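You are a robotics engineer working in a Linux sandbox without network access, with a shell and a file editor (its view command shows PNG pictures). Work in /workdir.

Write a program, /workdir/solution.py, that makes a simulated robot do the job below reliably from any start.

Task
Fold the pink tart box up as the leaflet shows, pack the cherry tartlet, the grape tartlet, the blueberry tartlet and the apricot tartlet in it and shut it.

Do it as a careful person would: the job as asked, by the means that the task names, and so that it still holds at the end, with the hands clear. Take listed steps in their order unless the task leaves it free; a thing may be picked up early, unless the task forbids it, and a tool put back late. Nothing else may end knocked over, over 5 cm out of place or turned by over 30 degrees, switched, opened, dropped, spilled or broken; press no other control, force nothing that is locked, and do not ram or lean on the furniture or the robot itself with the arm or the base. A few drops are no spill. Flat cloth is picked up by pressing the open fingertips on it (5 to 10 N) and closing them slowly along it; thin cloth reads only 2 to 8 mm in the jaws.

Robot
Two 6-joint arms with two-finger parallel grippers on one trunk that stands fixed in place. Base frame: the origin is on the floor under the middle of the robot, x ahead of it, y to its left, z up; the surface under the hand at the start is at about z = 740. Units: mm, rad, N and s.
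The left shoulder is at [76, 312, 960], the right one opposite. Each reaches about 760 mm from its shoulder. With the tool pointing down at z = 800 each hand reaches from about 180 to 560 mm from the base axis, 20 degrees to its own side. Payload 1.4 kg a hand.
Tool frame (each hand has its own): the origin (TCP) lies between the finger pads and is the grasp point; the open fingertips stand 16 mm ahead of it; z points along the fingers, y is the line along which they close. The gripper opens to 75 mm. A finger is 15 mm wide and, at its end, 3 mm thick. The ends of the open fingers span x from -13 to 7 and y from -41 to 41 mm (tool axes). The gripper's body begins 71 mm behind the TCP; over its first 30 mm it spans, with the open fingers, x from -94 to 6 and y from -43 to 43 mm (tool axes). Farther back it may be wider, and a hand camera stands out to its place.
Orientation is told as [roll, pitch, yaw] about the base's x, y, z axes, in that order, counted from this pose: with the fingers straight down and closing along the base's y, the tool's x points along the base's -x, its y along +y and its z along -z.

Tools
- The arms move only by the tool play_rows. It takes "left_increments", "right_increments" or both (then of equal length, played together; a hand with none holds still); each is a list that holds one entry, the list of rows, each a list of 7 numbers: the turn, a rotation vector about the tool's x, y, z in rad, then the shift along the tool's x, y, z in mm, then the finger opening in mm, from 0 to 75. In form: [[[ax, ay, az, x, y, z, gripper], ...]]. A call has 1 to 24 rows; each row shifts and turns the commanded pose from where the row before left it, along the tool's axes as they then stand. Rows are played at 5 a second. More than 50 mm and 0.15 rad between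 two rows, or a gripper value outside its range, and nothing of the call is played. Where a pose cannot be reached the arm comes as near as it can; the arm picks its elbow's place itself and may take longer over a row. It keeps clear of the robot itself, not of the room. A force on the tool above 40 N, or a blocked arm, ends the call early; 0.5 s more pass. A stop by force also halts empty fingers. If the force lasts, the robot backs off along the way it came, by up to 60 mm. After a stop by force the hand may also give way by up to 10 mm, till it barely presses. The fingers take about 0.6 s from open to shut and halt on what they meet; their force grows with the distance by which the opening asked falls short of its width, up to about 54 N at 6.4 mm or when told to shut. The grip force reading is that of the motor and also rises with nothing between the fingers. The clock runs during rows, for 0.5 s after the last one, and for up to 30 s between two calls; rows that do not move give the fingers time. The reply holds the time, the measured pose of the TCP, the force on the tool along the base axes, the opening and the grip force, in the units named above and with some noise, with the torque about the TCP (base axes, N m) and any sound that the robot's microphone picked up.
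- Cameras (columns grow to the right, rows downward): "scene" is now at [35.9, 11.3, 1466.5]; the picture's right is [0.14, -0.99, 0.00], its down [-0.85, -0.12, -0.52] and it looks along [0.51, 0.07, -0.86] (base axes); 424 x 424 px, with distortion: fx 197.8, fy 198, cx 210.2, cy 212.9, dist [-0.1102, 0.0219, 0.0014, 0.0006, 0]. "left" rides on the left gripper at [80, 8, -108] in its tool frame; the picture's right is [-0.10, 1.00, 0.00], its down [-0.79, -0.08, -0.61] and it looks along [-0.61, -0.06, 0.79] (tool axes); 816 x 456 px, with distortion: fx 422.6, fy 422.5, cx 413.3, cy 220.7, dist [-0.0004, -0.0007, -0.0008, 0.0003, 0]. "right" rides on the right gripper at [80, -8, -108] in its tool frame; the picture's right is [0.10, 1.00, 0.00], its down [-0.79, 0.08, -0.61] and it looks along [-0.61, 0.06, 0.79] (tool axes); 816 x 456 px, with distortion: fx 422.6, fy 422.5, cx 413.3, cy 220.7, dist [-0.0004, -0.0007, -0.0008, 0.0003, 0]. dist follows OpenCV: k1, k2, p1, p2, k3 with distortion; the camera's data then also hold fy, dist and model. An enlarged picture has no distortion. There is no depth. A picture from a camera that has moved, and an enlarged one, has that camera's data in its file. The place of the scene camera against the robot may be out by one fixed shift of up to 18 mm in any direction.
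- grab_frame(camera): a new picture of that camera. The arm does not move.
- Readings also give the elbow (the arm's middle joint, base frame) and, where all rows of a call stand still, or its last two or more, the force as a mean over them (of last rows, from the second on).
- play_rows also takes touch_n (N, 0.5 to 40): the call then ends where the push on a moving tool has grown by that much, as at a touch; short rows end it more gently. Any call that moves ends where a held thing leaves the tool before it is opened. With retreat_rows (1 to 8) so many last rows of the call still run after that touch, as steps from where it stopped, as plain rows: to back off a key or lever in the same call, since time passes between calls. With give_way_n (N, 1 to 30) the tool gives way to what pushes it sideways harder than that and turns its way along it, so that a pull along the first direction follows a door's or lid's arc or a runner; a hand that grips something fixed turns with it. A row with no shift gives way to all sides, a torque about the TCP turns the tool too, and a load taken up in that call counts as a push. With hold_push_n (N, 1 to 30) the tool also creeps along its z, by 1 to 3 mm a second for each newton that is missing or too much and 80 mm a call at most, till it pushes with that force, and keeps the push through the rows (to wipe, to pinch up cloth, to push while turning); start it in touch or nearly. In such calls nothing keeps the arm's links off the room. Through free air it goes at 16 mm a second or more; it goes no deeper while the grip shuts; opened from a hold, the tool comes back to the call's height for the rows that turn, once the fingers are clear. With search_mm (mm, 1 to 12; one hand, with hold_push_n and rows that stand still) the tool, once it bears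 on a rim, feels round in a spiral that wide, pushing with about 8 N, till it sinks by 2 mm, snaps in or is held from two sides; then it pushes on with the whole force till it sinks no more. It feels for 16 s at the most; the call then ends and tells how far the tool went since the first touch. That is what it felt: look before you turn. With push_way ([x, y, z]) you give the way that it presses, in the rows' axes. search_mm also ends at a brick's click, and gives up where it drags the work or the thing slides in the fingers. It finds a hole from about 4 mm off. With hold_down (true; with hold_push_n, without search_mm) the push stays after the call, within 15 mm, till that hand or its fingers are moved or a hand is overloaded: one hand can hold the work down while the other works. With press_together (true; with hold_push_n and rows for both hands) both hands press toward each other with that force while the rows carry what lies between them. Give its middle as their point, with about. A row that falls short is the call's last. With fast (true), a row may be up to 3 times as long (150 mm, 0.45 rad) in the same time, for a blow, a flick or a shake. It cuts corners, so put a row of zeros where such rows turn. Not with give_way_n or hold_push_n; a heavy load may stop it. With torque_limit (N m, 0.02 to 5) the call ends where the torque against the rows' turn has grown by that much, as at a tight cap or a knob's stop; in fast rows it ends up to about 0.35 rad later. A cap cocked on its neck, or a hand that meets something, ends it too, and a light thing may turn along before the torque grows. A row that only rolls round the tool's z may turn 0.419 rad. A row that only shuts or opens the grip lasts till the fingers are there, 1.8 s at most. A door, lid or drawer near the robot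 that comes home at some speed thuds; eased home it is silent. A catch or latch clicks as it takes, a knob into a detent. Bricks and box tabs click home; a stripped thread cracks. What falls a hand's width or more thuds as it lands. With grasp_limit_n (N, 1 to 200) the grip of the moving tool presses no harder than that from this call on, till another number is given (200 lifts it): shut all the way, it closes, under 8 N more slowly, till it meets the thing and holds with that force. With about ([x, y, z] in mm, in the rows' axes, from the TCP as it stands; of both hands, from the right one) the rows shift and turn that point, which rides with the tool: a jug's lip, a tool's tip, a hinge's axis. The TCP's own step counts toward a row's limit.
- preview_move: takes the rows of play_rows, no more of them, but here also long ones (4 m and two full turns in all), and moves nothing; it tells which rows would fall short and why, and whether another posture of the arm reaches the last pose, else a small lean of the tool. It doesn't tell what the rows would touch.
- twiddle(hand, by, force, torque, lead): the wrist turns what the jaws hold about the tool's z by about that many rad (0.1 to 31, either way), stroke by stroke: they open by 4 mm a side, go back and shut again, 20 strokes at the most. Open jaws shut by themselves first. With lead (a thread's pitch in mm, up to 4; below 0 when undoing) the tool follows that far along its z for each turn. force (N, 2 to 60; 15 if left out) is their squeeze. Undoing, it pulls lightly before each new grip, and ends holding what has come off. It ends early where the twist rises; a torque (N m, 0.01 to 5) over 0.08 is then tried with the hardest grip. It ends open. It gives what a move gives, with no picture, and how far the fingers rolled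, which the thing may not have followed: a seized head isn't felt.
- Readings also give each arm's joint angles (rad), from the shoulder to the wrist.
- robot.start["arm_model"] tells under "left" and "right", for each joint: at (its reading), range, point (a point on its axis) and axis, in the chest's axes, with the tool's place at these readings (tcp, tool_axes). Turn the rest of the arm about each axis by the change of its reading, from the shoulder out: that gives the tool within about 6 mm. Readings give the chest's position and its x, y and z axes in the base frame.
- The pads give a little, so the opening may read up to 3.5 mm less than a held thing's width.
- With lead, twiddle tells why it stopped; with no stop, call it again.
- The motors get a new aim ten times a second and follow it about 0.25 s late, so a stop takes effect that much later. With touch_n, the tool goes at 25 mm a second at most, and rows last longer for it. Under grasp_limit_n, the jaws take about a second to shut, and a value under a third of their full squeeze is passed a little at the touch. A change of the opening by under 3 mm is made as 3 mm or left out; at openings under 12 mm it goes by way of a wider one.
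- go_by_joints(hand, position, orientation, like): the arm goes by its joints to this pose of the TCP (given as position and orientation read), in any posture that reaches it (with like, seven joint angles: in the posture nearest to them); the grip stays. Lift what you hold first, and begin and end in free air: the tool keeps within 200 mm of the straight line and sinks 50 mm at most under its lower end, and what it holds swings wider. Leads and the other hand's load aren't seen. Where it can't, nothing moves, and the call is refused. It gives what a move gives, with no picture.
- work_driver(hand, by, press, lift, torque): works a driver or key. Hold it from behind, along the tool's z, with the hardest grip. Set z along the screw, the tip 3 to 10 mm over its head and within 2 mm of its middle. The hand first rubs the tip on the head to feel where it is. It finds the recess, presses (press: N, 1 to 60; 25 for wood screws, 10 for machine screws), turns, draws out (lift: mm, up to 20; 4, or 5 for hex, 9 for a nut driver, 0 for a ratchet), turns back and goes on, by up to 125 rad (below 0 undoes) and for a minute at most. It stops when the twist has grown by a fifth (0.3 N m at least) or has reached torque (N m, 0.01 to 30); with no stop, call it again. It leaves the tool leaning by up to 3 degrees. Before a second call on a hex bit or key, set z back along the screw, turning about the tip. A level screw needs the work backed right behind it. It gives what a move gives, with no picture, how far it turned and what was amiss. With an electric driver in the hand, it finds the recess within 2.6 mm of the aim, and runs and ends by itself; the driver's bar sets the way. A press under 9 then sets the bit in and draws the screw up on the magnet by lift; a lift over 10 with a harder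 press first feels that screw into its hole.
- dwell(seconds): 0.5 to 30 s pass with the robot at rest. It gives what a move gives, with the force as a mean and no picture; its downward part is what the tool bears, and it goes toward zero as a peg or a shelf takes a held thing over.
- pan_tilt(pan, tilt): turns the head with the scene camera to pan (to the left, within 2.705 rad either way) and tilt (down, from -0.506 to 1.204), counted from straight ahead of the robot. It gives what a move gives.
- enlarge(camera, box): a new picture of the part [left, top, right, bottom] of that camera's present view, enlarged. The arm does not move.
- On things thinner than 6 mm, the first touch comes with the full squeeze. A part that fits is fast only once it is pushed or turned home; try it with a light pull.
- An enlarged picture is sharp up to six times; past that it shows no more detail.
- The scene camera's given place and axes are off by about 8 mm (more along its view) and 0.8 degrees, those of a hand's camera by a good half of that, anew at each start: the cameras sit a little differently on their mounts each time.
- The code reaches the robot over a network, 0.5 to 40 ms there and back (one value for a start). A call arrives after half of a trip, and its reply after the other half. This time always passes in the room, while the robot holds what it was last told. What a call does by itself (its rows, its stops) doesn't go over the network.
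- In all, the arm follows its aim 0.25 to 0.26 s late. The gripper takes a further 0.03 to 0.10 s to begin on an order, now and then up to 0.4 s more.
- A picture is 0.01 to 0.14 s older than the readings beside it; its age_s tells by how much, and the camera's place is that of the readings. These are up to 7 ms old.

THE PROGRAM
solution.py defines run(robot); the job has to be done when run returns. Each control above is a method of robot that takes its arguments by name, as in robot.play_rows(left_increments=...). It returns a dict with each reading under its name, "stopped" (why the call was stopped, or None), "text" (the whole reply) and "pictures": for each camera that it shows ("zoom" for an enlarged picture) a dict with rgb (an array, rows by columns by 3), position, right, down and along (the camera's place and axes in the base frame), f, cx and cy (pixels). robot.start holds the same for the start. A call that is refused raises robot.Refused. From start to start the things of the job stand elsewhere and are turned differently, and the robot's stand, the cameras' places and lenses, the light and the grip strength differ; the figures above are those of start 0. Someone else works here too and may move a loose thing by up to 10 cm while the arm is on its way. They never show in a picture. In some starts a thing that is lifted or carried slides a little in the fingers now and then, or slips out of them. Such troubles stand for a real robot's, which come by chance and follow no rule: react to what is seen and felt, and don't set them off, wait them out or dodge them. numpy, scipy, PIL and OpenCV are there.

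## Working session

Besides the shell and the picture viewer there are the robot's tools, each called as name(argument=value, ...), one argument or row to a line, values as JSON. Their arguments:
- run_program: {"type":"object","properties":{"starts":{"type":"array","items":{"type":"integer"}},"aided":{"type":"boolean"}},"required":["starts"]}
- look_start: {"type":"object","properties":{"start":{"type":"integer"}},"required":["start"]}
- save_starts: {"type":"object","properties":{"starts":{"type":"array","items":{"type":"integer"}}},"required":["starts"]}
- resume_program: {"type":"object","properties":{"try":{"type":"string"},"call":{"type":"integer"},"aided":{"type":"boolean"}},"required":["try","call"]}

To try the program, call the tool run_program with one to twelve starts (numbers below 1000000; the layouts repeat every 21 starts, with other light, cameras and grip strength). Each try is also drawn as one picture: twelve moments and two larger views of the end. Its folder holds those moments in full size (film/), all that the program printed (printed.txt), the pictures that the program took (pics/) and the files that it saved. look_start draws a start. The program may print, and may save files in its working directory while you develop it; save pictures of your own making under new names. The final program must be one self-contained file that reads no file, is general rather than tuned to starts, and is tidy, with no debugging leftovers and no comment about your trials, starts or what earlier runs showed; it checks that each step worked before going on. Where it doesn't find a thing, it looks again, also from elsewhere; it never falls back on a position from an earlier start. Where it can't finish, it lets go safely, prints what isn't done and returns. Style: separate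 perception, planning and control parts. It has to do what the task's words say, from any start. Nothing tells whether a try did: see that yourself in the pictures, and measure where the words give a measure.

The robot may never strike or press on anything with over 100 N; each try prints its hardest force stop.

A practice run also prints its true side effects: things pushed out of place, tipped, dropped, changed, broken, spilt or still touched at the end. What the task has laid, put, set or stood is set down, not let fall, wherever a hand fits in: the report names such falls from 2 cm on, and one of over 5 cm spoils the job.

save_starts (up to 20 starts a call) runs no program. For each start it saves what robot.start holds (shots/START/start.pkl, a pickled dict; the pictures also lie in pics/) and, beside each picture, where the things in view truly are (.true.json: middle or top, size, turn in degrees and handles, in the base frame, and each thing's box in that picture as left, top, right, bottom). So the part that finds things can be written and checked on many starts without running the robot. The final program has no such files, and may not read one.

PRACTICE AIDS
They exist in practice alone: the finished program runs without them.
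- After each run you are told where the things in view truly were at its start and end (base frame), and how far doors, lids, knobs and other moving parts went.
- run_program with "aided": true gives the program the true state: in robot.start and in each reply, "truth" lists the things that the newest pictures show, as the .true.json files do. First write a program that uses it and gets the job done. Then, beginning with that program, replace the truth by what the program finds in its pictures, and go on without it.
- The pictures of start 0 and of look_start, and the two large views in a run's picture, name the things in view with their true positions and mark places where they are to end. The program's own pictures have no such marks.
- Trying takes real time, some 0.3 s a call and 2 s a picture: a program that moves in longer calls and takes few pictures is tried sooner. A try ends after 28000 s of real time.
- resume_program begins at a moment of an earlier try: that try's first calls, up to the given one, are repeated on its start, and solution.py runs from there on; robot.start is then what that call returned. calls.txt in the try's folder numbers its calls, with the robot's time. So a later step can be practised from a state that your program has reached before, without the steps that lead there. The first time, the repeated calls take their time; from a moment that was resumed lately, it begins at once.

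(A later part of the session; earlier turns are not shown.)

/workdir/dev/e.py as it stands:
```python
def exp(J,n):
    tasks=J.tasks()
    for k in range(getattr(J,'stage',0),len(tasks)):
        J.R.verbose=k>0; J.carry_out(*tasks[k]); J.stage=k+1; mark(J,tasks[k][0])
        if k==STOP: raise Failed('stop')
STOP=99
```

```bash
cd /workdir && wc -l src/*.py dev/e.py dev/dbg.py && cat src/e_job.py
```

```text
   226 src/a_geometry.py
   620 src/b_perception.py
   303 src/c_planning.py
   312 src/d_control.py
   747 src/e_job.py
     6 dev/e.py
   115 dev/dbg.py
  2329 total


# ======================================================================================
# The job
# ======================================================================================

PARKED = {hand: pose(turn([0, -0.1, 0]) @ POINTING_DOWN, (230, s * 430, 950)) for hand, s in (("left", 1), ("right", -1))}
VIEWS = {"right": [((-90, -60, 190), (0.2, 0.05, -1), (-1, 0, 0)), ((-60, -60, 100), (0.1, 0.1, -1), (-1, 0, 0)),
                   ((-40, 0, 70), (0.3, 0.2, -1), (-0.3, -1, 0)), ((-60, -20, 70), (0.1, 0.3, -1), (-0.5, 1, 0))],
         "left": [((-70, 120, 190), (0.3, -0.4, -1), (-1, 0.3, 0)), ((-40, 100, 100), (0.3, -0.3, -1), (-1, 0.3, 0)),
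                  ((-40, 70, 70), (0.3, -0.5, -1), (0, 1, 0)), ((-60, 80, 70), (0.4, -0.3, -1), (-1, -0.4, 0))]}
WORK_PLACE, PACKING_PLACE = (397, -188), (380, -125)
SURVEYS = [at_tartlet(vec(*place), lean, heading) for place, lean, heading in (
    ((265, 240, 990), -0.05, 0), ((400, 150, 930), 0, -0.3), ((400, 320, 930), 0, 0), ((330, 40, 900), 0, -0.7))]


HEAD_TARGETS = ((400, -40), (400, -300), (400, 300))
SIDES, WINGS = ("near side", "far side"), ("near wing", "far wing")
FRONT_EARS, BACK_EARS = ("far front ear", "near front ear"), ("near back ear", "far back ear")

EAR_SCANS = [scan(([ear], -0.9, 1.9)) for ear in FRONT_EARS + BACK_EARS]
LOCKED = dict.fromkeys(("front", "rim", "inner"), np.pi / 2)

# What the head looks at to check a task: a point on the box's long axis, a radius round it, and the creases to scan.
AT_BASE = 20, 190, []
AT_SIDES = 0, 190, [scan(([side], 0, 2)) for side in SIDES] + EAR_SCANS
AT_EARS = 0, 180, EAR_SCANS
AT_FRONT = 10, 180, [scan((["front"], 0, 1.06), (["rim", "inner"], 0.03, 1.25)) + [LOCKED]] + EAR_SCANS[2:]
AT_BACK_EARS = -30, 170, EAR_SCANS[2:]
AT_WINGS = -190, 190, [scan(([crease], 0, 2)) for crease in (*WINGS, "flap")]
AT_LID = -70, 230, [scan((["back"], 0.03, 1.65), (["lid"], -0.04, 1.65))]
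AT_WHOLE = -70, 260, []


class Job:
    def __init__(self, robot):
        self.motion = Motion(robot)
        self.arms, self.tracker = self.motion.arms, self.motion.tracker
        self.eyes = Eyes(robot, self.arms, self.tracker)
        self.loose, self.packed = {}, {}
        self.calibrated, self.rim_pressed = set(), False

    def tasks(self):
        """Each task's words, its action, the test that it is done, and the view that this test goes by."""
        def above(angle, *creases):
            return min(self.angle(crease) for crease in creases) > angle

        return [("lay the blank ready", self.get_ready, lambda: len(self.calibrated) == 2, AT_BASE),
                ("raise the side walls", self.raise_sides, lambda: above(1.47, *SIDES), AT_SIDES),
                ("turn in the front ears", self.turn_front_ears, lambda: above(1.2, *FRONT_EARS), AT_EARS),
                ("raise the front wall", self.raise_front, lambda: above(0.65, "front"), AT_FRONT),
                ("lock the front wall", self.lock_front, lambda: self.rim_pressed and self.tracker.is_locked(), AT_FRONT),
                ("turn in the back ears", self.turn_back_ears, lambda: above(1.2, *BACK_EARS), AT_BACK_EARS),
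                ("fold the lid's flap and wings", self.fold_wings, lambda: above(0.88, "flap") and above(1.5, *WINGS), AT_WINGS),
                ("raise the back wall", self.raise_back, lambda: above(0.3, "back"), AT_LID),
                ("pack the tartlets", self.pack_all, lambda: len(self.packed) == len(TARTLETS), AT_WHOLE),
                ("shut the lid", self.shut, lambda: self.angle("back", "lid") > 3.05, AT_LID)]

    def carry_out(self, words, act, is_done, view):
        for _ in range(4):
            if is_done():
                return
            try:
                act()
            except Failed as trouble:
                print(f"Trying to {words}: {trouble}.")
                self.withdraw()
            self.survey(view)
        if not is_done():
            raise Failed("it did not work in four tries")

    # ---- common moves and looks ----

    def at(self, place, z, x, point=TIP):
        return pointing(self.tracker.box(), place, z, x, point)

    def angle(self, *creases):
        return sum(self.tracker.angles()[crease] for crease in creases)

    def is_parked(self, hand):
        return np.linalg.norm(self.motion.aim(hand)[:3, 3] - PARKED[hand][:3, 3]) < 50

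    def park(self, hand):
        if not self.is_parked(hand):
            top = np.vstack(outlines(self.tracker.panels()))[:, 2].max() - TABLE
            self.motion.travel(hand, PARKED[hand], clear=np.clip(top + 20, 75, 190 if hand == "right" else 110))

    def recover(self, hand):
        """After a move that was cut short: let go, rise, and make the commanded pose known again."""
        self.motion.get_clear(hand, min(WIDEST, self.arms[hand].opening + 20))

    def withdraw(self):
        """Take both hands off the work; one that holds it down goes last."""
        for hand in sorted(HANDS, key=lambda hand: self.arms[hand].push.any()):
            if not self.is_parked(hand):
                self.recover(hand)
        self.tracker.disturb(10, 0.06)

    def look(self, hand, scans=()):
        if self.eyes.look(hand, scans) < 0.55:
            raise Failed("the box does not look as expected")

    def survey(self, view):
        """With both hands out of the way, look at the box from the head."""
        for hand in HANDS:
            self.park(hand)
        self.tracker.disturb(4, 0.03)
        if self.eyes.wide is None or self.eyes.look_from_head(*view) < 0.65:
            self.find_box(view)
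        for crease in HELD_BY_TABS if self.tracker.is_locked() else ():
            self.tracker.expect(crease, np.pi / 2, 0.012)

    def find_box(self, view):
        for target in HEAD_TARGETS:
            self.eyes.turn_head(target)
            if self.eyes.find_box() and self.eyes.look_from_head(-70, 300, view[2]) > 0.4 and self.eyes.look_from_head(*view) > 0.55:
                return
        raise Failed("the box was not found")

    # ---- getting ready ----

    def get_ready(self):
        for hand in HANDS:
            self.motion.jump(hand, self.motion.posture(hand, PARKED[hand]))
        self.find_box(AT_BASE)
        self.calibrate("right")
        self.slide_blank(WORK_PLACE)
        self.park("right")
        self.calibrate("left")

    def calibrate(self, hand):
        """Learn an arm's errors from several views of the box."""
        for k, view in enumerate(VIEWS[hand]):
            self.motion.travel(hand, self.at(*view), WIDEST)
            self.look(hand) if k else self.eyes.check_mount(hand)
        self.calibrated.add(hand)

    def is_near(self, goal, within):
        return max(np.linalg.norm(self.tracker.box()[:2, 3] - goal), 180 * abs(self.tracker.get("box")[5])) < within

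    def slide_blank(self, goal, within=10):
        """Draw the flat box over the table by two fingertips pressed on its base."""
        motion = self.motion
        for attempt in range(6):
            if self.is_near(goal, within * (1 if attempt < 3 else 2)):
                return
            way, twist = vec(*goal, TABLE) - self.tracker.box()[:3, 3], np.clip(-self.tracker.get("box")[5], -0.5, 0.5)
            first, above = (self.at((0, -62, z), -EZ, -EX) for z in (3, 14))
            last = pose(position=1.25 * way + 4 * unit(way)) @ turn_about(self.tracker.box()[:3, 3], EZ * twist) @ first
            motion.travel("right", above, WIDEST)
            motion.move("right", Step(first, speed=30), Step(first, push=-8 * EZ, rows=3),
                        Step(first, push=4 * unit(way) - 9 * EZ), Step(last, push=5 * unit(way) - 9 * EZ, speed=70, rows=2))
            self.let_go("right")
            self.park("right")
            self.find_box(AT_BASE)
        raise Failed("the box could not be drawn into reach")

    def move_box(self, goal, within):
        """Move the box by one of its raised side walls."""
        motion = self.motion
        for attempt in range(4):
            if self.is_near(goal, within * (1 if attempt < 2 else 2)):
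                return
            self.park("left")
            box, there = self.tracker.box(), pose(position=(*goal, TABLE))
            self.grip_side("near side" if box[0, 3] > 370 else "far side", np.pi / 2, 10)
            tool = there @ np.linalg.inv(box) @ motion.aim("right")
            motion.move("right", Step(tool, speed=60))
            motion.settle("right", tool, 2)
            self.leave_side()
            way, twist = (there - box)[:2, 3], -self.tracker.get("box")[5]
            self.tracker.disturb(3 + 0.1 * np.linalg.norm(way), 0.04 + 0.2 * abs(twist), (*way, twist))
            motion.travel("right", self.at(*VIEWS["right"][0]), WIDEST)
            self.look("right")
        raise Failed("the box could not be moved into reach")

    # ---- folding with one hand ----

    def pinch_side(self, crease, along):
        """Which way round the right hand stands at a crease, and how far it can tilt there."""
        def room(tool):
            q = self.motion.posture("right", tool)
            return -1 if q is None else self.arms["right"].chain.margin(q)

        pinches = [Pinch(self.tracker.panels(), crease, along, side) for side in (1, -1)]
        pinch = max(pinches, key=lambda pinch: min(room(pinch.tool(0, WIDEST, -22, 78)), room(pinch.tool(0.45, 55, -32, 3))))
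        steps = {tilt: pinch.step(tilt, 45, -32, press=21) for tilt in np.arange(0.4, 0.85, 0.02)}
        tilts = [tilt for tilt, step in steps.items() if room(step.tool) > 0.13
                 and (tilt < 0.47 or self.arms["right"].effort(self.motion.posture("right", step.tool), step.push) < 1.12)]
        if not tilts:
            raise Failed(f"the {crease} is out of reach")
        return pinch.side, tilts[-1]

    def prise(self, pinch, width, steepest, hooked):
        """Pinch a flat panel by its edge against a fingertip near its crease, and tilt it up before it can creep out.

        That fingertip holds by friction, or is hooked into the crease.
        """
        motion, arm, press, top = self.motion, self.arms["right"], 24, min(steepest, 0.75)
        opening = min(WIDEST, width + 17)
        motion.move("right", pinch.step(-0.05, opening, -11, 14, speed=60), pinch.step(-0.06, opening, -11, 2, speed=20),
                    pinch.step(-0.06, opening, -11, press=press, moment=-0.3, rows=3))
        motion.move("right", pinch.step(-0.06, width + 6, -8, press=press, moment=-0.3, grip=0, rows=8), grasp_limit_n=19)
        if hooked and arm.opening > width - 1:
            x = self.foot_at(pinch) + arm.opening - width
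            motion.move("right", pinch.step(-0.06, width - 2, x, press=11, moment=-0.3, grip=width - 6, rows=3),
                        pinch.step(-0.06, width - 2, x, press=21, moment=-0.3, grip=width - 6, rows=3), grasp_limit_n=25)
        opening, x = arm.opening, self.foot_at(pinch)
        motion.move("right", self.eased(pinch, top, opening, x, 4, 22, grip=opening - 12, rows=round(top / 0.125)), grasp_limit_n=19)
        self.leave(pinch, top, x, 19)

    def eased(self, pinch, *place, **more):
        """A step whose push leans outwards as far as is needed for the wrist to bear it."""
        steps = [pinch.step(*place, **more, outwards=force) for force in np.arange(0, 3.1, 0.5)]
        q = self.motion.posture("right", steps[0].tool)
        return next((step for step in steps if q is None or self.arms["right"].effort(q, step.push) < 1), steps[-1])

    def foot_at(self, pinch):
        return apply(np.linalg.inv(pinch.frame) @ self.motion.tool("right"), pinch.foot(self.arms["right"].opening))[0]

    def tilt_up(self, pinch, width, rest, bend, steepest):
        """Take a low panel lightly by its edge and tilt it up, while the jaws follow it, but not beyond a bend.

        The stroke is brisk, for the fingertips creep on the card; under a light grip the jaws follow but slowly.
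        """
        motion, arm, press, foot = self.motion, self.arms["right"], 20, widest_foot(width, rest)
        force, closing = (4.5, 1.15) if rest < 0.5 else (8.5, 3.5)
        motion.move("right", *self.descent(pinch, LEVEL, foot), pinch.step(LEVEL, WIDEST, -foot, press=press, rows=3))
        motion.move("right", pinch.step(LEVEL, WIDEST - 5, -foot, press=press, grip=WIDEST - 22, rows=6), grasp_limit_n=force)
        x, tilt, opening, steps = self.foot_at(pinch), LEVEL, arm.opening, []
        for tilt, gap in plan_tilt(width, rest, opening - width * np.cos(rest), steepest):
            least = width * np.cos(min(bend, 2.3) - tilt) - x * np.cos(tilt)
            rows, opening = max(2, round((opening - gap) / closing)), gap
            steps.append(self.eased(pinch, tilt, max(gap, least), x + 4 * tilt, press=press + 3 * tilt, grip=max(gap - 12, least), rows=rows))
        motion.move("right", *steps)
        motion.call("dwell", seconds=1.5)
        self.leave(pinch, tilt, self.foot_at(pinch), press)

    def fold_over(self, pinch, crease, width, rest, bend, steepest):
        """Take a panel that stands well off the table, and fold it as far towards a bend as the hand can."""
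        motion, press, foot = self.motion, 18, widest_foot(width, rest)
        motion.move("right", *self.descent(pinch, LEVEL, foot), pinch.step(LEVEL, WIDEST, -foot, press=press, rows=3))
        rows = plan_fold(width, rest, foot, bend, steepest)
        motion.move("right", *(pinch.step(tilt, gap, -foot, press=press, grip=grip,
                                          moment=crease_moment(crease, angle, rest) * (1 + foot * np.cos(angle) / lever))
                               for (tilt, gap, angle, lever), grip in zip(rows[1:], in_steps([row[1] for row in rows[1:]], WIDEST))),
                    grasp_limit_n=200)
        motion.call("dwell", seconds=4)
        back = [pinch.step(tilt, gap + 6, -foot, press=press) for tilt, gap, angle, _ in rows[-2::-2] if angle > 1.9]
        if back:
            motion.move("right", *back)
        self.leave(pinch, rows[-1][0] if not back else 0.5, -foot, press)

    def descent(self, pinch, tilt, foot):
        return [pinch.step(tilt, WIDEST, 5 - foot, 18, speed=70), pinch.step(tilt, WIDEST, 3 - foot, 9, speed=30),
                pinch.step(tilt, WIDEST, -foot, 3, speed=20)]

    def ascent(self, pinch, tilt, x):
        return [pinch.step(tilt, WIDEST, x, 6, rows=2), pinch.step(tilt, WIDEST, x + 3, 16), pinch.step(0, WIDEST, x + 3, 70, speed=120)]

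    def leave(self, pinch, tilt, x, press):
        """Let a panel spring back while the foot still holds the card down, then rise."""
        opening = self.arms["right"].opening
        self.motion.move("right", pinch.step(tilt, opening + 6, x, press=press, grip=min(WIDEST, opening + 16), rows=2),
                         pinch.step(tilt / 2, WIDEST, x, press=press, rows=3), *self.ascent(pinch, tilt / 2, x), grasp_limit_n=200)
< truncated lines 274-447 >
...n.squeeze(hand, 16)
                motion.follow(hand, [Step(at_height(21), speed=30)], 6, 3)
            for force in (12, 22, 35, 50):
                motion.squeeze(hand, 0, force, 6)
                print('squeeze', force, arm.opening, arm.grip_force, self.R.tr(True))
                if arm.opening < 11:
                    break
            motion.squeeze(hand, 0, 5, 4)
            if arm.grip_force > 17:
                motion.squeeze(hand, 13)
                motion.squeeze(hand, 0, 12, 6)
            with contextlib.suppress(Failed):
                motion.move(hand, Step(motion.tool(hand), push=-10 * EZ, rows=2), *[Step(at_height(9), push=-(18 + 2 * attempt) * EZ, rows=3)] * 2)
            motion.move(hand, Step(motion.tool(hand), push=-6 * EZ, rows=2))
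            if motion.clicks:
                break
        motion.squeeze(hand, 30)

    def roll_front(self):
        """The left hand rolls the inner wall over the front ears, while the right one holds the box down."""
        motion = self.motion
        self.move_box(WORK_PLACE, 22)
        self.hold("right", (0, -35), leaning(-0.35))
        steps = self.look_at_start("left", lambda: plan_roll(self.tracker.box(), self.tracker.angles()))
        motion.move("left", Step(steps[0].tool, speed=60))
        reached = motion.follow("left", steps, 12, 7)
        if len(reached) == len(steps):
            self.seat_tabs("left")
            motion.move("left", *(Step(self.placed((0, 83, z), leaning(0, 0.4)), rows=2) for z in (12, 80)))
            for crease in HELD_BY_TABS:
                self.tracker.expect(crease, np.pi / 2, 0.04)
        else:
            self.back_out(steps[len(reached) // 2:len(reached) + 1])
        self.let_go("right")

    def press_rim(self):
        """Press the rim down with both fingertips, so that the tabs go home."""
        motion = self.motion
        for attempt in range(3):
            if attempt:
                motion.travel("right", self.placed((0, 83, 75), leaning(0)), 45)
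                motion.move("right", Step(self.placed((0, 83, 25), leaning(0)), speed=60))
                self.seat_tabs("right")
            motion.travel("right", self.at((0, 80, 106), -EZ, -EY, TIP * EZ), WIDEST)
            self.look("right")
            above, down = (self.at((0, 80, z), -EZ, -EY, TIP * EZ) for z in (62, 52))
            motion.move("right", Step(above, speed=70))
            motion.settle("right", above)
            for force in (10, 20, 28):
                motion.move("right", Step(down, push=-force * EZ, rows=4))
                if motion.clicks and force > 10:
                    break
            self.let_go("right")
            if motion.clicks:
                return
        print("The front wall's tabs were not heard to click.")

    def lock_front(self):
        if not self.tracker.is_locked():
            self.motion.clicks = 0
            self.roll_front()
            self.survey(AT_FRONT)
        if self.tracker.is_locked():
            self.press_rim()
            self.rim_pressed = True

    def raise_back(self):
        """Swing the lid and the back wall up by the far wing."""
        motion = self.motion
        self.move_box(WORK_PLACE, 28)
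        self.park("right")
        self.hold("left", (-10, 15), leaning(0.5, 0.5, -0.8))
        steps = self.look_at_start("right", lambda: plan_carry(self.tracker.box(), self.tracker.angles(), 1.35, 0.2), 60)
        motion.move("right", Step(steps[0].tool, 30, speed=60))
        motion.settle("right", steps[0].tool)
        motion.squeeze("right", 0, 14, 6)
        for step in steps[1:]:
            with contextlib.suppress(Failed):
                motion.follow("right", [step], 12)
        motion.call("dwell", seconds=3)
        motion.retrace("right", steps[8:])
        motion.squeeze("right", 16)
        tool = motion.aim("right")
        motion.move("right", Step(tool @ pose(position=-60 * EZ)))
        self.let_go("left")
        self.tracker.expect("back", 0.57, 0.1)

    # ---- packing ----

    def see_tartlets(self, middle, span, with_box=False):
        """Look for tartlets with the left hand's camera.  Those in the box are noted in its axes."""
        found = self.eyes.see_tartlets(middle, span, with_box)
        for kind, rim in found.items():
            self.loose.pop(kind, None)
            self.packed.pop(kind, None)
            inside = apply(np.linalg.inv(self.tracker.box()), rim)
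            if np.abs(inside[:2]).max() < HALF_WIDTH - 20:
                self.packed[kind] = inside
            else:
                self.loose[kind] = rim
        return found

    def search_for(self, kind):
        for view in (*SURVEYS, viewing(apply(self.tracker.box(), (0, 0, 70)), 0.5, -0.9)):
            self.motion.travel("left", view, WIDEST, 110)
            if kind in self.see_tartlets(vec(420, 100), 400):
                return
        raise Failed(f"the {kind} tartlet was not found")

    def ways_to(self, rim, lean, opening, kind):
        """For each heading at which the left hand can lean so over a tartlet: the room that it has there."""
        chain, poses = self.arms["left"].chain, self.tracker.panels()
        rims = {**self.loose, **{other: apply(poses["base"], place) for other, place in self.packed.items()}}
        others = [place for other, place in rims.items() if other != kind]
        straight, ways = np.arctan2(*(rim - chain.points[0])[1::-1]), {}
        for offset in np.arange(-1.2, 1.21, 0.15):
            postures = [self.motion.posture("left", at_tartlet(rim, lean, straight + offset, above)) for above in (0, CARRIED)]
            if all(q is not None and chain.margin(q) > 0.12 and q[2] > 0.45 for q in postures):
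                room = room_around(at_tartlet(rim, lean, straight + offset), opening, poses, others)
                ways[straight + offset] = min(room, 10) - abs(offset)
        return ways

    def choose_grasp(self, kind, goal):
        """The hand's lean, and its headings when it takes a tartlet and when it sets it down."""
        choices = []
        for lean in np.arange(0, 0.66, 0.08):
            ways = self.ways_to(self.loose[kind], lean, 70, kind), self.ways_to(goal, lean, RELEASED, kind)
            if all(ways):
                choices.append((min(max(way.values()) for way in ways) - 4 * lean, lean, *(max(way, key=way.get) for way in ways)))
        if not choices:
            raise Failed(f"the {kind} tartlet is out of reach")
        print('  grasp', kind, np.round(max(choices), 2))
        return max(choices)[1:]

    def take_tartlet(self, kind, lean, heading):
        """Returns whether the tartlet was where it had been seen, and is now held."""
        motion, arm, expected = self.motion, self.arms["left"], self.loose.pop(kind)
        motion.travel("left", viewing(expected, lean, heading), WIDEST)
        for above, span, within in ((24, 140, 25), (0, 60, 8)):
            if kind not in self.see_tartlets(expected, span) or np.linalg.norm(self.loose[kind][:2] - expected[:2]) > within:
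                return False
            expected = self.loose[kind]
            motion.move("left", Step(at_tartlet(expected, lean, heading, above), 72, speed=50))
            motion.settle("left", at_tartlet(expected, lean, heading, above), 1.5, 2)
        motion.squeeze("left", RELEASED)
        for above in (0, 2.5, 5):
            if above:
                motion.move("left", Step(at_tartlet(expected, lean, heading, above), rows=2))
            for _ in range(5):
                before = arm.opening
                motion.squeeze("left", 0, GENTLE, 7)
                if before - arm.opening < 0.7:
                    break
            print('  held', arm.opening, arm.grip_force, self.R.tart(kind))
            if arm.opening < 47.5:
                break
        del self.loose[kind]
        self.eyes.carrying = 36 < arm.opening < 50
        return self.eyes.carrying

    def set_down_tartlet(self, kind, place, lean, heading):
        motion = self.motion

        def over_place(above):
            return at_tartlet(apply(self.tracker.box(), (*place, CARD + TART_HEIGHT)), lean, heading, above)

        lifted, hover = pose(position=EZ * 34) @ motion.aim("left"), over_place(CARRIED)
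        way = np.linalg.norm((hover - lifted)[:2, 3])
        motion.move("left", Step(lifted, speed=50), Step(pose(position=-EZ * 10) @ blend(lifted, hover, max(1 - 170 / way, 0)), speed=110),
                    Step(pose(position=EZ * 4) @ blend(hover, pose(lifted[:3, :3], (*lifted[:2, 3], hover[2, 3])), min(130 / way, 1))), Step(hover, speed=80))
        if self.arms["left"].opening < 36:
            raise Failed("it slipped out of the fingers")
        self.eyes.look("left")
        print('  over', self.R.tart(kind))
        motion.move("left", Step(over_place(24), speed=50))
        motion.settle("left", over_place(24), 1.5, 3)
        motion.move("left", Step(over_place(1), speed=30))
        motion.settle("left", over_place(-1), 2, 2)
        print('  down', self.R.tart(kind))
        motion.squeeze("left", RELEASED, GENTLE, 4)
        self.eyes.carrying = False
        rim = apply(self.tracker.box(), (*place, CARD + TART_HEIGHT))
        motion.move("left", Step(over_place(25), speed=40), Step(over_place(55), speed=70),
                    Step(viewing(rim + 10 * EZ, lean, heading), WIDEST), grasp_limit_n=200)
        self.see_tartlets(self.tracker.box()[:3, 3], 110, with_box=True)
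        print('  set', self.R.tart(kind))

    def pack(self, kind, place):
        for _ in range(6):
            if kind not in self.loose and kind not in self.packed:
                self.search_for(kind)
            if kind in self.packed:
                return
            lean, taking, setting = self.choose_grasp(kind, apply(self.tracker.box(), (*place, CARD + TART_HEIGHT)))
            try:
                if self.take_tartlet(kind, lean, taking):
                    self.set_down_tartlet(kind, place, lean, setting)
                else:
                    self.motion.squeeze("left", 72)
            except Failed as trouble:
                print(f"Packing the {kind} tartlet: {trouble}.")
                self.loose.pop(kind, None)
                self.eyes.carrying = False
                self.recover("left")
        raise Failed(f"the {kind} tartlet is not in the box")

    def pack_all(self):
        if not self.packed:
            self.move_box(PACKING_PLACE, 14)
            self.park("right")
        for kind, place in zip(TARTLETS, PLACES):
            self.pack(kind, place)

    # ---- shutting ----

    def clamp_box(self):
        """Take the near side wall between the left hand's jaws and press the box onto the table by it."""
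        motion = self.motion

        def tool():
            return astride(self.tracker.box(), "near side", np.pi / 2, 40, 33, 0.9, 1)

        motion.travel("left", self.shifted(tool(), vec(0, 25, 45)), 26)
        self.look("left")
        motion.move("left", Step(tool(), speed=60))
        motion.settle("left", tool(), 2)
        motion.squeeze("left", 0, 25, 6)
        motion.move("left", Step(tool(), push=-7 * EZ, rows=3))

    def unclamp_box(self):
        motion, tool = self.motion, self.motion.tool("left")
        motion.move("left", Step(tool, rows=3))
        motion.squeeze("left", 20)
        motion.move("left", Step(self.shifted(tool, vec(0, 25, 28))), Step(self.shifted(tool, vec(0, 110, 40))),
                    Step(self.placed((0, 170, 110), leaning(0.95))))

    def lower_lid(self):
        motion = self.motion
        self.clamp_box()
        steps = plan_lower(self.tracker.box(), self.tracker.angles())
        motion.travel("right", self.shifted(steps[0].tool, vec(0, -35, 0)), 0, 190)
        reached = motion.follow("right", steps[:14], 10)
        self.unclamp_box()
        if len(reached + motion.follow("right", steps[len(reached):], 10)) < len(steps):
            raise Failed("the lid does not come down")
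        self.tracker.expect("back", 1.53, 0.04)
        self.tracker.expect("lid", 1.22, 0.04)
        self.tracker.disturb(6, 0.04, (0, 3, 0))
        self.look("left")

    def lid_rise(self, lever):
        """How steeply the lid slopes up under the right hand's fingers."""
        level = on_lid(self.tracker.box(), self.tracker.angles(), 0, lever).tool
        return np.arcsin(np.clip((apply(self.motion.tool("right"), TIP) - apply(level, TIP))[2] / lever, -1, 1))

    def tuck_flap(self):
        motion, rise, lever = self.motion, 0.43, 100
        for deeper in (0, 3, -2, 6):
            motion.follow("right", [on_lid(self.tracker.box(), self.tracker.angles(), rise, lever)], 6, 2.5)
            self.tracker.expect("lid", np.pi / 2 - self.lid_rise(lever), 0.04)
            first = plan_tuck(self.tracker.box(), self.tracker.angles(), rise, lever, deeper)[0][0][0]
            motion.move("left", Step(self.shifted(first.tool, vec(0, 30, 0)), 60))
            self.look("left")
            bending, lowering = plan_tuck(self.tracker.box(), self.tracker.angles(), rise, lever, deeper)
            motion.follow_both(bending, 8, 3.5)
            for left, right in lowering:
                motion.play({"left": motion.track_of("left", [left]), "right": motion.track_of("right", [right])}, trimmed=["left"])
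                slope = self.lid_rise(lever)
                if slope < 0.225:
                    break
            print('slope', slope)
            motion.move("right", on_lid(self.tracker.box(), self.tracker.angles(), slope, lever, 3))
            motion.move("left", Step(self.shifted(left.tool, vec(0, 60, 10)), rows=4))
            self.tracker.disturb(3, 0.02)
            if slope < 0.235:
                return
        raise Failed("the lid's flap does not go in")

    def press_lid(self):
        motion = self.motion
        steps = [on_lid(self.tracker.box(), self.tracker.angles(), rise, 100, 4) for rise in (0.12, 0.05, -0.02, -0.06)]
        motion.follow("right", steps, 8, 2.5)
        motion.call("dwell", seconds=5)
        motion.move("right", Step(self.shifted(steps[-1].tool, 3 * EZ), rows=3), Step(self.shifted(steps[-1].tool, vec(0, -90, 110))))
        motion.call("dwell", seconds=5)
        self.tracker.expect("lid", np.pi / 2, 0.04)
        self.tracker.expect("flap", np.pi / 2, 0.04)

    def shut(self):
        if self.angle("back", "lid") < 2.9:
            self.lower_lid()
            self.tuck_flap()
        else:
            self.motion.travel("right", on_lid(self.tracker.box(), self.tracker.angles(), 0.4, 100).tool, 0, 130)
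        self.press_lid()


def run(robot):
    job = Job(robot)
    tasks = job.tasks()
    for number, task in enumerate(tasks):
        try:
            job.carry_out(*task)
        except Failed as trouble:
            job.withdraw()
            print(f"Could not {task[0]}: {trouble}.")
            print("Not done: " + "; ".join(words for words, *_ in tasks[number:]) + ".")
            return
    print("The box is folded, packed and shut.")
```

```bash
cd /workdir && for s in 25 33 30; do echo "#### $s"; sed -n '/raise the back wall/,$p' runs/078_start$s/out.txt | grep -v 'Packing the apricot' | cut -c1-200 | head -60; done; ls runs/078_start33 | head -30; ls runs/078_start33/pics | tail -30
```

```text
#### 25
== CP 496 t=844 raise the back wall | (401,-198,1)y-2 NS=90 NFE=90 NBE=86 FBE=90 back=33 flap=62 NW=95 FW=90 
#498 grip_side r[-64 9 15][-114 9 16] e[-8 -1 -0] F[1 -1 3] g50/0 | 
#504 move_box r[-116 76 17] e[-7 -2 1] F[3 0 -2] g2/29 | (371,-130,3)y0t1 
#507 leave_side r[-109 79 15] e[-1 1 -0] F[-2 -2 1] g2/30 | (378,-129,2)y-1 
#509 leave_side r[-82 78 92][-122 77 91] e[6 0 6] F[-0 0 -3] g40/0 | (378,-129,1)y-1 
  look#511 r 0.94 284 err(6,4,0) 
  tarts#514 c[397 196 777]e[-10   5   6] g[322 237 781]e[-10   5  10] b[349 112 780]e[-10   9   9] a[285 146 744]e[  1   1 -27]
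  grasp cherry [ 8.44  0.24 -0.3  -1.44]
  tarts#516 c[404 195 773]e[-3  4  2] b[359 106 770]e[ 0  3 -1]
#517 take_tartlet l[4 290 41][24 359 41] e[-0 2 -2] F[-4 1 -0] g72/0 | 
  tarts#520 c[405 196 772]e[-2  5  1]
#521 take_tartlet l[6 286 18][26 355 17] e[0 -2 -1] F[-0 0 3] g72/0 | 
  held 47.5 2.9 [407.0, 192.0, 762.0] inbox[ 23.39 321.46  22.  ] tilt0
#527 take_tartlet l[6 301 17][20 346 17] e[-3 1 -4] F[1 -0 -1] g48/3 | 
  held 47.5 3.0 [406.0, 193.0, 762.0] inbox[ 22.38 322.44  22.  ] tilt0
#529 take_tartlet l[9 301 20][22 346 20] e[-0 1 -3] F[1 -0 -4] g48/3 | 
  held 47.5 2.6 [409.0, 192.0, 766.0] inbox[ 25.39 321.49  26.  ] tilt0
#531 set_down_tartlet l[6 23 74][53 30 74] e[1 -5 1] F[1 -1 1] g48/3 | 
  look#532 l 0.96 67 err(4,3,1) 
  over [412.0, -108.0, 817.0] inbox[33.63 21.59 77.  ] tilt1
#533 set_down_tartlet l[2 30 24][49 37 24] e[-3 2 -8] F[2 -1 -0] g48/2 | 
#537 set_down_tartlet l[7 28 10][54 35 10] e[2 -0 1] F[0 -0 2] g48/3 | 
  down [411.0, -106.0, 753.0] inbox[32.59 23.57 13.  ] tilt0
#541 set_down_tartlet l[-12 39 70][62 49 69] e[-2 -2 -3] F[6 -7 0] g75/0 | 
  look#542 l 0.94 81 err(3,4,1) 
  tarts#542 c[ 408 -100  765]e[3 5 3]
  set [405.0, -105.0, 753.0] inbox[26.58 24.47 13.  ] tilt0
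  grasp grape [ 7.92  0.08 -0.24 -0.5 ]
  tarts#544 g[328 237 774]e[-4  5  3] a[291 138 750]e[  7  -7 -21]
#545 take_tartlet l[-69 329 41][-53 398 41] e[-0 0 -3] F[-0 -1 2] g72/0 | 
  tarts#548 g[368 195 774]e[-6  5  3]
  grasp grape [ 7.92  0.08 -0.33 -0.5 ]
  tarts#551 g[371 194 774]e[-3  4  3] b[357 108 772]e[-2  5  1]
#552 take_tartlet l[-30 289 43][-7 357 43] e[-1 2 -2] F[1 1 3] g72/0 | 
  tarts#555 g[372 194 773]e[-2  4  2]
#556 take_tartlet l[-28 289 17][-6 357 17] e[-1 2 -2] F[-0 -0 1] g72/0 | 
  held 47.5 2.8 [375.0, 190.0, 763.0] inbox[ -8.57 318.9   23.  ] tilt1
#562 take_tartlet l[-22 300 21][-7 345 21] e[2 1 -1] F[0 0 1] g48/3 | 
  held 47.5 2.8 [374.0, 190.0, 763.0] inbox[ -9.57 318.88  23.  ] tilt0
#564 take_tartlet l[-24 301 22][-9 346 22] e[-0 2 -3] F[-0 -0 -0] g48/3 | 
  held 47.5 2.9 [373.0, 191.0, 763.0] inbox[-10.58 319.86  23.  ] tilt1
#566 set_down_tartlet l[-48 7 73][-26 49 73] e[2 -3 -1] F[-5 8 -1] g48/3 | 
  look#567 l 0.99 191 err(3,4,1) 
  over [347.0, -104.0, 813.0] inbox[-31.43  24.46  73.  ] tilt1
#568 set_down_tartlet l[-51 10 33][-29 52 33] e[-0 1 0] F[-0 1 1] g48/3 | 
#569 set_down_tartlet l[-49 9 12][-27 51 12] e[1 -0 3] F[-3 6 4] g48/3 | 
  down [345.0, -102.0, 753.0] inbox[-33.47  26.42  13.  ] tilt0
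#573 set_down_tartlet l[-62 1 68][-27 67 67] e[-1 1 -6] F[6 -7 -2] g74/0 | 
  look#574 l 0.97 193 err(3,4,1) 
  tarts#574 g[347 -98 765]e[2 4 3] c[403 -99 768]e[-2  6  6]
  set [345.0, -102.0, 753.0] inbox[-33.47  26.42  13.  ] tilt0
  grasp blueberry [ 7.89  0.32 -0.57 -1.76]
  tarts#576 b[358 107 772]e[-1  4  1]
#577 take_tartlet l[-46 202 40][-6 265 39] e[-0 0 -2] F[-3 2 0] g74/0 | 
  tarts#580 b[360 107 771]e[1 4 0]
#581 take_tartlet l[-44 203 16][-4 266 16] e[0 2 -0] F[1 1 2] g74/0 | 
  held 47.2 2.1 [357.0, 101.0, 762.0] inbox[-25.01 229.6   22.  ] tilt0
#587 set_down_tartlet l[-7 -40 74][-53 -31 74] e[-0 -2 1] F[-4 7 -1] g47/2 | 
  look#588 l 0.99 86 err(3,3,1) 
  over [348.0, -168.0, 817.0] inbox[-29.31 -39.52  77.  ] tilt1
#### 33
== CP 496 t=842 raise the back wall | (413,-198,1)y0 NS=89 FS=90 NFE=90 NBE=84 FBE=90 back=34 flap=62 NW=93 FW=90 
#498 grip_side r[-59 11 13][-109 12 14] e[-2 2 -2] F[-1 -0 6] g50/0 | back=32 
#502 move_box r[-115 83 16] e[3 4 0] F[4 -1 -0] g2/29 | (382,-126,2)y0 
#506 leave_side r[-118 80 15] e[-0 1 -1] F[2 1 -0] g2/29 | (379,-127,2)y0 
#508 leave_side r[-93 81 87][-133 81 86] e[4 2 1] F[-0 -0 -1] g40/0 | (379,-127,1)y0 
  look#510 r 0.97 304 err(4,5,0) 
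  tarts#513 a[512 243 778]e[-7  6  7] b[522 159 777]e[-6  8  6]
  tarts#515 a[520 242 776]e[1 5 5] b[526 157 779]e[-2  6  8]
  tarts#517 g[616 255 776]e[-3  7  5]
  tarts#519 b[527 153 776]e[-1  2  5]
  tarts#521
Trying to pack the tartlets: the cherry tartlet was not found.
#522 get_clear l[-46 -3 192][13 44 192] e[2 -2 -0] F[-0 -1 -2] g75/0 | 
  look#525 h 0.92 423 err(3,3,1) 
  tarts#527 a[513 243 777]e[-6  6  6] b[523 159 777]e[-5  8  6]
  tarts#529 a[520 242 775]e[1 5 4] b[526 157 779]e[-2  6  8]
  tarts#531 g[616 255 777]e[-3  7  6]
  tarts#533 b[528 156 775]e[0 5 4]
  tarts#535
Trying to pack the tartlets: the cherry tartlet was not found.
#536 get_clear l[-43 -2 192][15 45 193] e[3 -3 1] F[0 -1 -2] g75/0 | 
  look#539 h 0.92 423 err(3,3,1) 
  tarts#541 a[513 243 777]e[-6  6  6] b[522 159 777]e[-6  8  6]
  tarts#543 a[519 240 775]e[0 3 4] b[526 154 778]e[-2  3  7]
  tarts#545 g[615 254 777]e[-4  6  6]
  tarts#547 b[528 155 775]e[0 4 4]
  tarts#549
Trying to pack the tartlets: the cherry tartlet was not found.
#550 get_clear l[-43 -2 195][16 44 195] e[3 -3 2] F[0 -1 -1] g75/0 | 
  look#553 h 0.91 421 err(3,3,1) 
  tarts#555 a[510 244 779]e[-9  7  8] b[523 160 776]e[-5  9  5]
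  tarts#557 a[519 242 775]e[0 5 4] b[526 157 779]e[-2  6  8]
  tarts#559 g[615 256 776]e[-4  8  5]
  tarts#561 b[529 157 776]e[1 6 5]
  tarts#563
Trying to pack the tartlets: the cherry tartlet was not found.
#564 get_clear l[-46 -4 194][13 43 194] e[3 -3 2] F[0 -1 -2] g75/0 | 
  look#567 h 0.91 420 err(3,3,1) 
FAILED it did not work in four tries ['exp:2327', 'carry_out:1531']
END 567 948.0 (379,-127,1)y0 NS=90 FS=90 NFE=90 NBE=85 FBE=90 back=32 flap=62 NW=93 FW=90 
#### 30
== CP 516 t=867 raise the back wall | (405,-184,1)y-5 NS=90 FS=89 NBE=88 FBE=94 back=33 flap=62 NW=95 FW=90 
#518 grip_side r[-58 10 15][-109 10 16] e[-2 0 -0] F[-1 -0 5] g50/0 | (404,-184,1)y-5 NS=91 
#520 move_box r[-113 63 17] e[-2 -1 1] F[3 -0 -3] g2/33 | (380,-123,3)y0t1 
#522 leave_side r[-113 64 16] e[-1 -0 1] F[-1 -1 5] g2/33 | (381,-123,3)y0t1 
#524 leave_side r[-86 67 89][-127 64 88] e[5 1 3] F[0 1 -2] g40/0 | (391,-122,1)y0 
  look#526 r 0.90 298 err(3,-3,-0) 
#528 grip_side r[-59 6 15][-109 7 16] e[-3 -3 0] F[-1 0 6] g50/0 | 
#534 move_box r[-96 7 16] e[-1 -3 0] F[3 0 -2] g2/34 | (381,-125,3)y0t1 back=32 
#539 leave_side r[-96 12 17] e[-0 3 2] F[0 4 5] g2/34 | (382,-118,5)y1t2 
#541 leave_side r[-72 11 91][-112 10 90] e[4 1 5] F[-1 1 -2] g40/0 | (389,-119,1)y1 
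  look#543 r 0.89 289 err(3,-4,-0) 
  tarts#546 c[406 184 777]e[-15   1   6] b[328 244 780]e[-14   0   9] g[456 251 777]e[-17   0   6]
  grasp cherry [ 8.44  0.24 -0.32 -1.43]
  tarts#548 c[416 184 773]e[-5  1  2]
#549 take_tartlet l[18 276 44][42 343 45] e[5 2 2] F[-5 0 1] g72/0 | 
  tarts#552 c[416 184 772]e[-5  1  1]
#553 take_tartlet l[12 275 15][35 343 16] e[-2 1 -2] F[-1 0 2] g72/0 | 
  held 47.5 2.4 [421.0, 182.0, 762.0] inbox[ 37.25 300.4   22.  ] tilt0
#558 take_tartlet l[18 284 19][34 329 18] e[1 -0 -1] F[1 -0 -3] g48/2 | 
  held 47.5 2.5 [418.0, 182.0, 762.0] inbox[ 34.25 300.45  22.  ] tilt0
#560 take_tartlet l[16 284 20][32 329 19] e[-2 -1 -3] F[0 -0 -5] g48/2 | 
  held 47.5 2.4 [417.0, 183.0, 763.0] inbox[ 33.27 301.47  23.  ] tilt0
#562 set_down_tartlet l[9 20 75][56 26 76] e[3 -9 3] F[-4 4 -1] g48/2 | 
  look#563 l 0.97 60 err(3,-4,-0) 
  over [424.0, -99.0, 814.0] inbox[35.34 19.39 74.  ] tilt1
#564 set_down_tartlet l[-1 33 15][47 39 14] e[-6 4 -17] F[4 -4 0] g48/2 | 
#568 set_down_tartlet l[6 26 14][50 31 14] e[-0 -3 5] F[-2 2 4] g44/6 | 
  down [421.0, -95.0, 753.0] inbox[32.41 23.44 13.  ] tilt1
#572 set_down_tartlet l[-6 47 72][68 57 74] e[4 6 -0] F[6 -6 -0] g75/0 | 
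  look#573 l 0.91 72c err(3,2,0) 
  tarts#573 c[420 -91 763]e[2 2 1]
  set [418.0, -93.0, 753.0] inbox[29.45 25.49 13.  ] tilt0
  grasp grape [ 9.23  0.08 -0.12 -0.62]
  tarts#575 g[467 257 772]e[-6  6  1]
#576 take_tartlet l[83 342 29][94 413 27] e[9 5 -14] F[-6 1 2] g72/0 | 
  tarts#579 g[466 253 774]e[-7  2  3]
#580 take_tartlet l[77 333 12][88 404 11] e[4 -0 -9] F[3 -1 7] g72/0 | 
  held 44.3 4.7 [474.0, 252.0, 763.0] inbox[ 91.46 369.46  23.  ] tilt1
#586 set_down_tartlet l[-54 17 74][-27 52 73] e[-2 3 0] F[-5 7 -1] g44/5 | 
  look#587 l 0.99 232 err(2,0,0) 
  over [364.0, -92.0, 816.0] inbox[-24.52  27.43  76.  ] tilt4
#588 set_down_tartlet l[-52 14 32][-26 49 30] e[0 0 -2] F[0 -0 2] g44/4 | 
#592 set_down_tartlet l[-58 12 8][-31 47 6] e[-6 -2 -3] F[1 -1 3] g44/5 | (389,-120,1)y1 
  down [363.0, -98.0, 753.0] inbox[-25.61  22.45  13.  ] tilt0
#596 set_down_tartlet l[-66 13 68][-21 73 68] e[-1 9 -5] F[5 -6 -1] g75/0 | (389,-119,1)y1 
  look#597 l 0.98 220 err(2,0,0) 
  tarts#597 c[413 -89 770]e[-5  4  8] g[362 -93 767]e[0 2 5]
  set [362.0, -95.0, 753.0] inbox[-26.58  24.47  13.  ] tilt0
  grasp blueberry [ 7.48  0.4  -0.21 -1.73]
  tarts#599 b[340 243 769]e[-2 -1 -2]
#600 take_tartlet l[-48 331 23][-30 400 19] e[6 2 -18] F[-3 1 1] g72/0 | 
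  tarts#603 b[334 245 770]e[-8  1 -1]
#604 take_tartlet l[-37 332 11][-22 402 10] e[21 2 -5] F[-4 -1 17] g72/0 | 
  held 46.8 3.4 [334.0, 246.0, 762.0] inbox[-48.62 365.9   22.  ] tilt0
#611 set_down_tartlet l[-9 -37 78][-55 -28 77] e[-2 2 5] F[-5 7 -0] g47/3 | 
  look#612 l 0.99 75 err(2,-1,-0) 
  over [357.0, -158.0, 824.0] inbox[-32.68 -38.44  84.  ] tilt6
#613 set_down_tartlet l[-8 -36 34][-54 -27 33] e[-1 3 2] F[1 1 1] g47/3 | 
#617 set_down_tartlet l[-11 -24 7][-57 -16 7] e[0 0 0] F[-5 5 0] g47/3 | 
Packing the blueberry tartlet: a move was cut short (stopped in row 3 (left hand): the force on the tool passed its limit at 40 N (the readings are from after the stop); the commanded pose is now the 
calls.txt
cp177.pkl
cp229.pkl
cp262.pkl
cp309.pkl
cp349.pkl
cp41.pkl
cp462.pkl
cp496.pkl
film
film.png
log.pkl
look0005.pkl
look0006.pkl
look0008.pkl
look0010.pkl
look0012.pkl
look0015.pkl
look0022.pkl
look0023.pkl
look0030.pkl
look0031.pkl
look0033.pkl
look0035.pkl
look0037.pkl
look0039.pkl
look0041.pkl
look0045.pkl
look0052.pkl
look0059.pkl
587_left.json
587_left.png
589_left.json
589_left.png
593_zoom.json
593_zoom.png
595_left.json
595_left.png
597_left.json
597_left.png
599_left.json
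599_left.png
601_left.json
601_left.png
603_left.json
603_left.png
607_zoom.json
607_zoom.png
609_left.json
609_left.png
611_left.json
611_left.png
613_left.json
613_left.png
615_left.json
615_left.png
617_left.json
617_left.png
622_zoom.json
622_zoom.png
```

```bash
cd /workdir && sed -n '/^class Eyes/,$p' src/b_perception.py; grep -n "TARTLETS\b" src/*.py | head
```

```text
class Eyes:
    """Takes the pictures and keeps the tracker up to date with them."""

    def __init__(self, robot, arms, tracker):
        self.robot, self.arms, self.tracker = robot, arms, tracker
        self.wide, self.carrying = None, False

    def turn_head(self, point):
        self.robot.pan_tilt(pan=float(np.arctan2(point[1], point[0])), tilt=1.05)

    def find_box(self):
        """Look for the box all over the table.  Returns whether it was found."""
        self.wide, tracker = Camera(self.robot.grab_frame(camera="scene")["pictures"]["scene"]), self.tracker
        tracker.place(self.wide, "head")
        yaws = np.radians(np.arange(-180, 180, 4))
        place, score = find_box(self.wide, self.robot_mask(self.wide, "head"), (400, -150), tracker.angles(), yaws)
        if score > 0.45:
            tracker.reset(tracker.part["box"][[0, 1, 5]], place, [15, 15, 0.05])
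        return score > 0.45

    def zoom(self, point, radius):
        """The head's enlarged view of what lies within a radius of a point."""
        half = max(36, radius * self.wide.focal[0] / ((point - self.wide.pose[:3, 3]) @ self.wide.pose[:3, 2]))
        middle = np.clip(self.wide.project(point), half, len(self.wide.rgb) - 1 - half)
        box = [int(v) for v in (*(middle - half), *(middle + half))]
        camera = Camera(self.robot.enlarge(camera="scene", box=box)["pictures"]["zoom"])
        self.tracker.place(camera, "head")
        return camera

    def hand_view(self, hand):
        camera = Camera(self.robot.grab_frame(camera=hand)["pictures"][hand])
        self.tracker.arm_moved(hand, self.arms[hand].q)
        self.tracker.place(camera, hand, self.arms[hand].q)
        return camera

    def robot_mask(self, camera, source):
        """Where the arms, and a tartlet that the left one carries, are in a picture."""
        shapes = [(apply(self.tracker.links("left", self.arms["left"].q)[0], [(0, 0, 8)]), 34)] if self.carrying else []
        for hand, arm in self.arms.items():
            own = robot_shapes(*self.tracker.links(hand, arm.q)[:2], arm.opening)
            shapes += own if hand != source else own[:1] + own[-2:]
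        return paint_shapes(camera, shapes)

    def fit(self, camera, source, scans=()):
        """Update the box from a picture.  Each scan lists the possible settings of creases whose angles are open.

        Returns the share of the edges in view that fit; where that is too small, nothing is changed.
        """
        tracker, q = self.tracker, None if source == "head" else self.arms[source].q
        before, blocked, outcomes = (tracker.x, tracker.cov), self.robot_mask(camera, source), []
        for coarse in (False, True):
            tracker.x, tracker.cov = (values.copy() for values in before)
            fitting, seen = tracker.explain(camera, source, q, blocked, scans, coarse)
            outcomes.append((2 * fitting - seen - 10 * coarse, fitting, seen, (tracker.x, tracker.cov)))
            if fitting >= 0.88 * seen:
                break
        _, fitting, seen, after = max(outcomes, key=lambda outcome: outcome[0])
        self.last_share = fitting / max(seen, 1), fitting, len(outcomes)
        tracker.x, tracker.cov = after if fitting > 0.5 * seen + 4 else before
        tracker.place(camera, source, q)
        return fitting / seen if seen >= 25 else float(source != "head")

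    def look(self, hand, scans=()):
        return self.fit(self.hand_view(hand), hand, scans)

    def look_from_head(self, along, radius, scans=()):
        """Look at what lies within a radius of a point on the box's long axis."""
        return self.fit(self.zoom(apply(self.tracker.box(), (0, along, 20)), radius), "head", scans)

    def see_tartlets(self, middle, span, with_box=False):
        camera = self.hand_view("left")
        if with_box:
            self.fit(camera, "left")
        return find_tartlets(camera, self.robot_mask(camera, "left"), middle, span)

    def check_mount(self, hand):
        camera = self.hand_view(hand)
        self.tracker.see_fingers(camera, hand, self.arms[hand].opening)
        self.tracker.place(camera, hand, self.arms[hand].q)
        return self.fit(camera, hand)
src/a_geometry.py:151:TARTLETS = ("cherry", "grape", "blueberry", "apricot")
src/b_perception.py:278:            found[TARTLETS[kind]], scores[kind] = place + EZ * OUTLINE_DEPTH, -1
src/e_job.py:56:                ("pack the tartlets", self.pack_all, lambda: len(self.packed) == len(TARTLETS), AT_WHOLE),
src/e_job.py:649:        for kind, place in zip(TARTLETS, PLACES):
```

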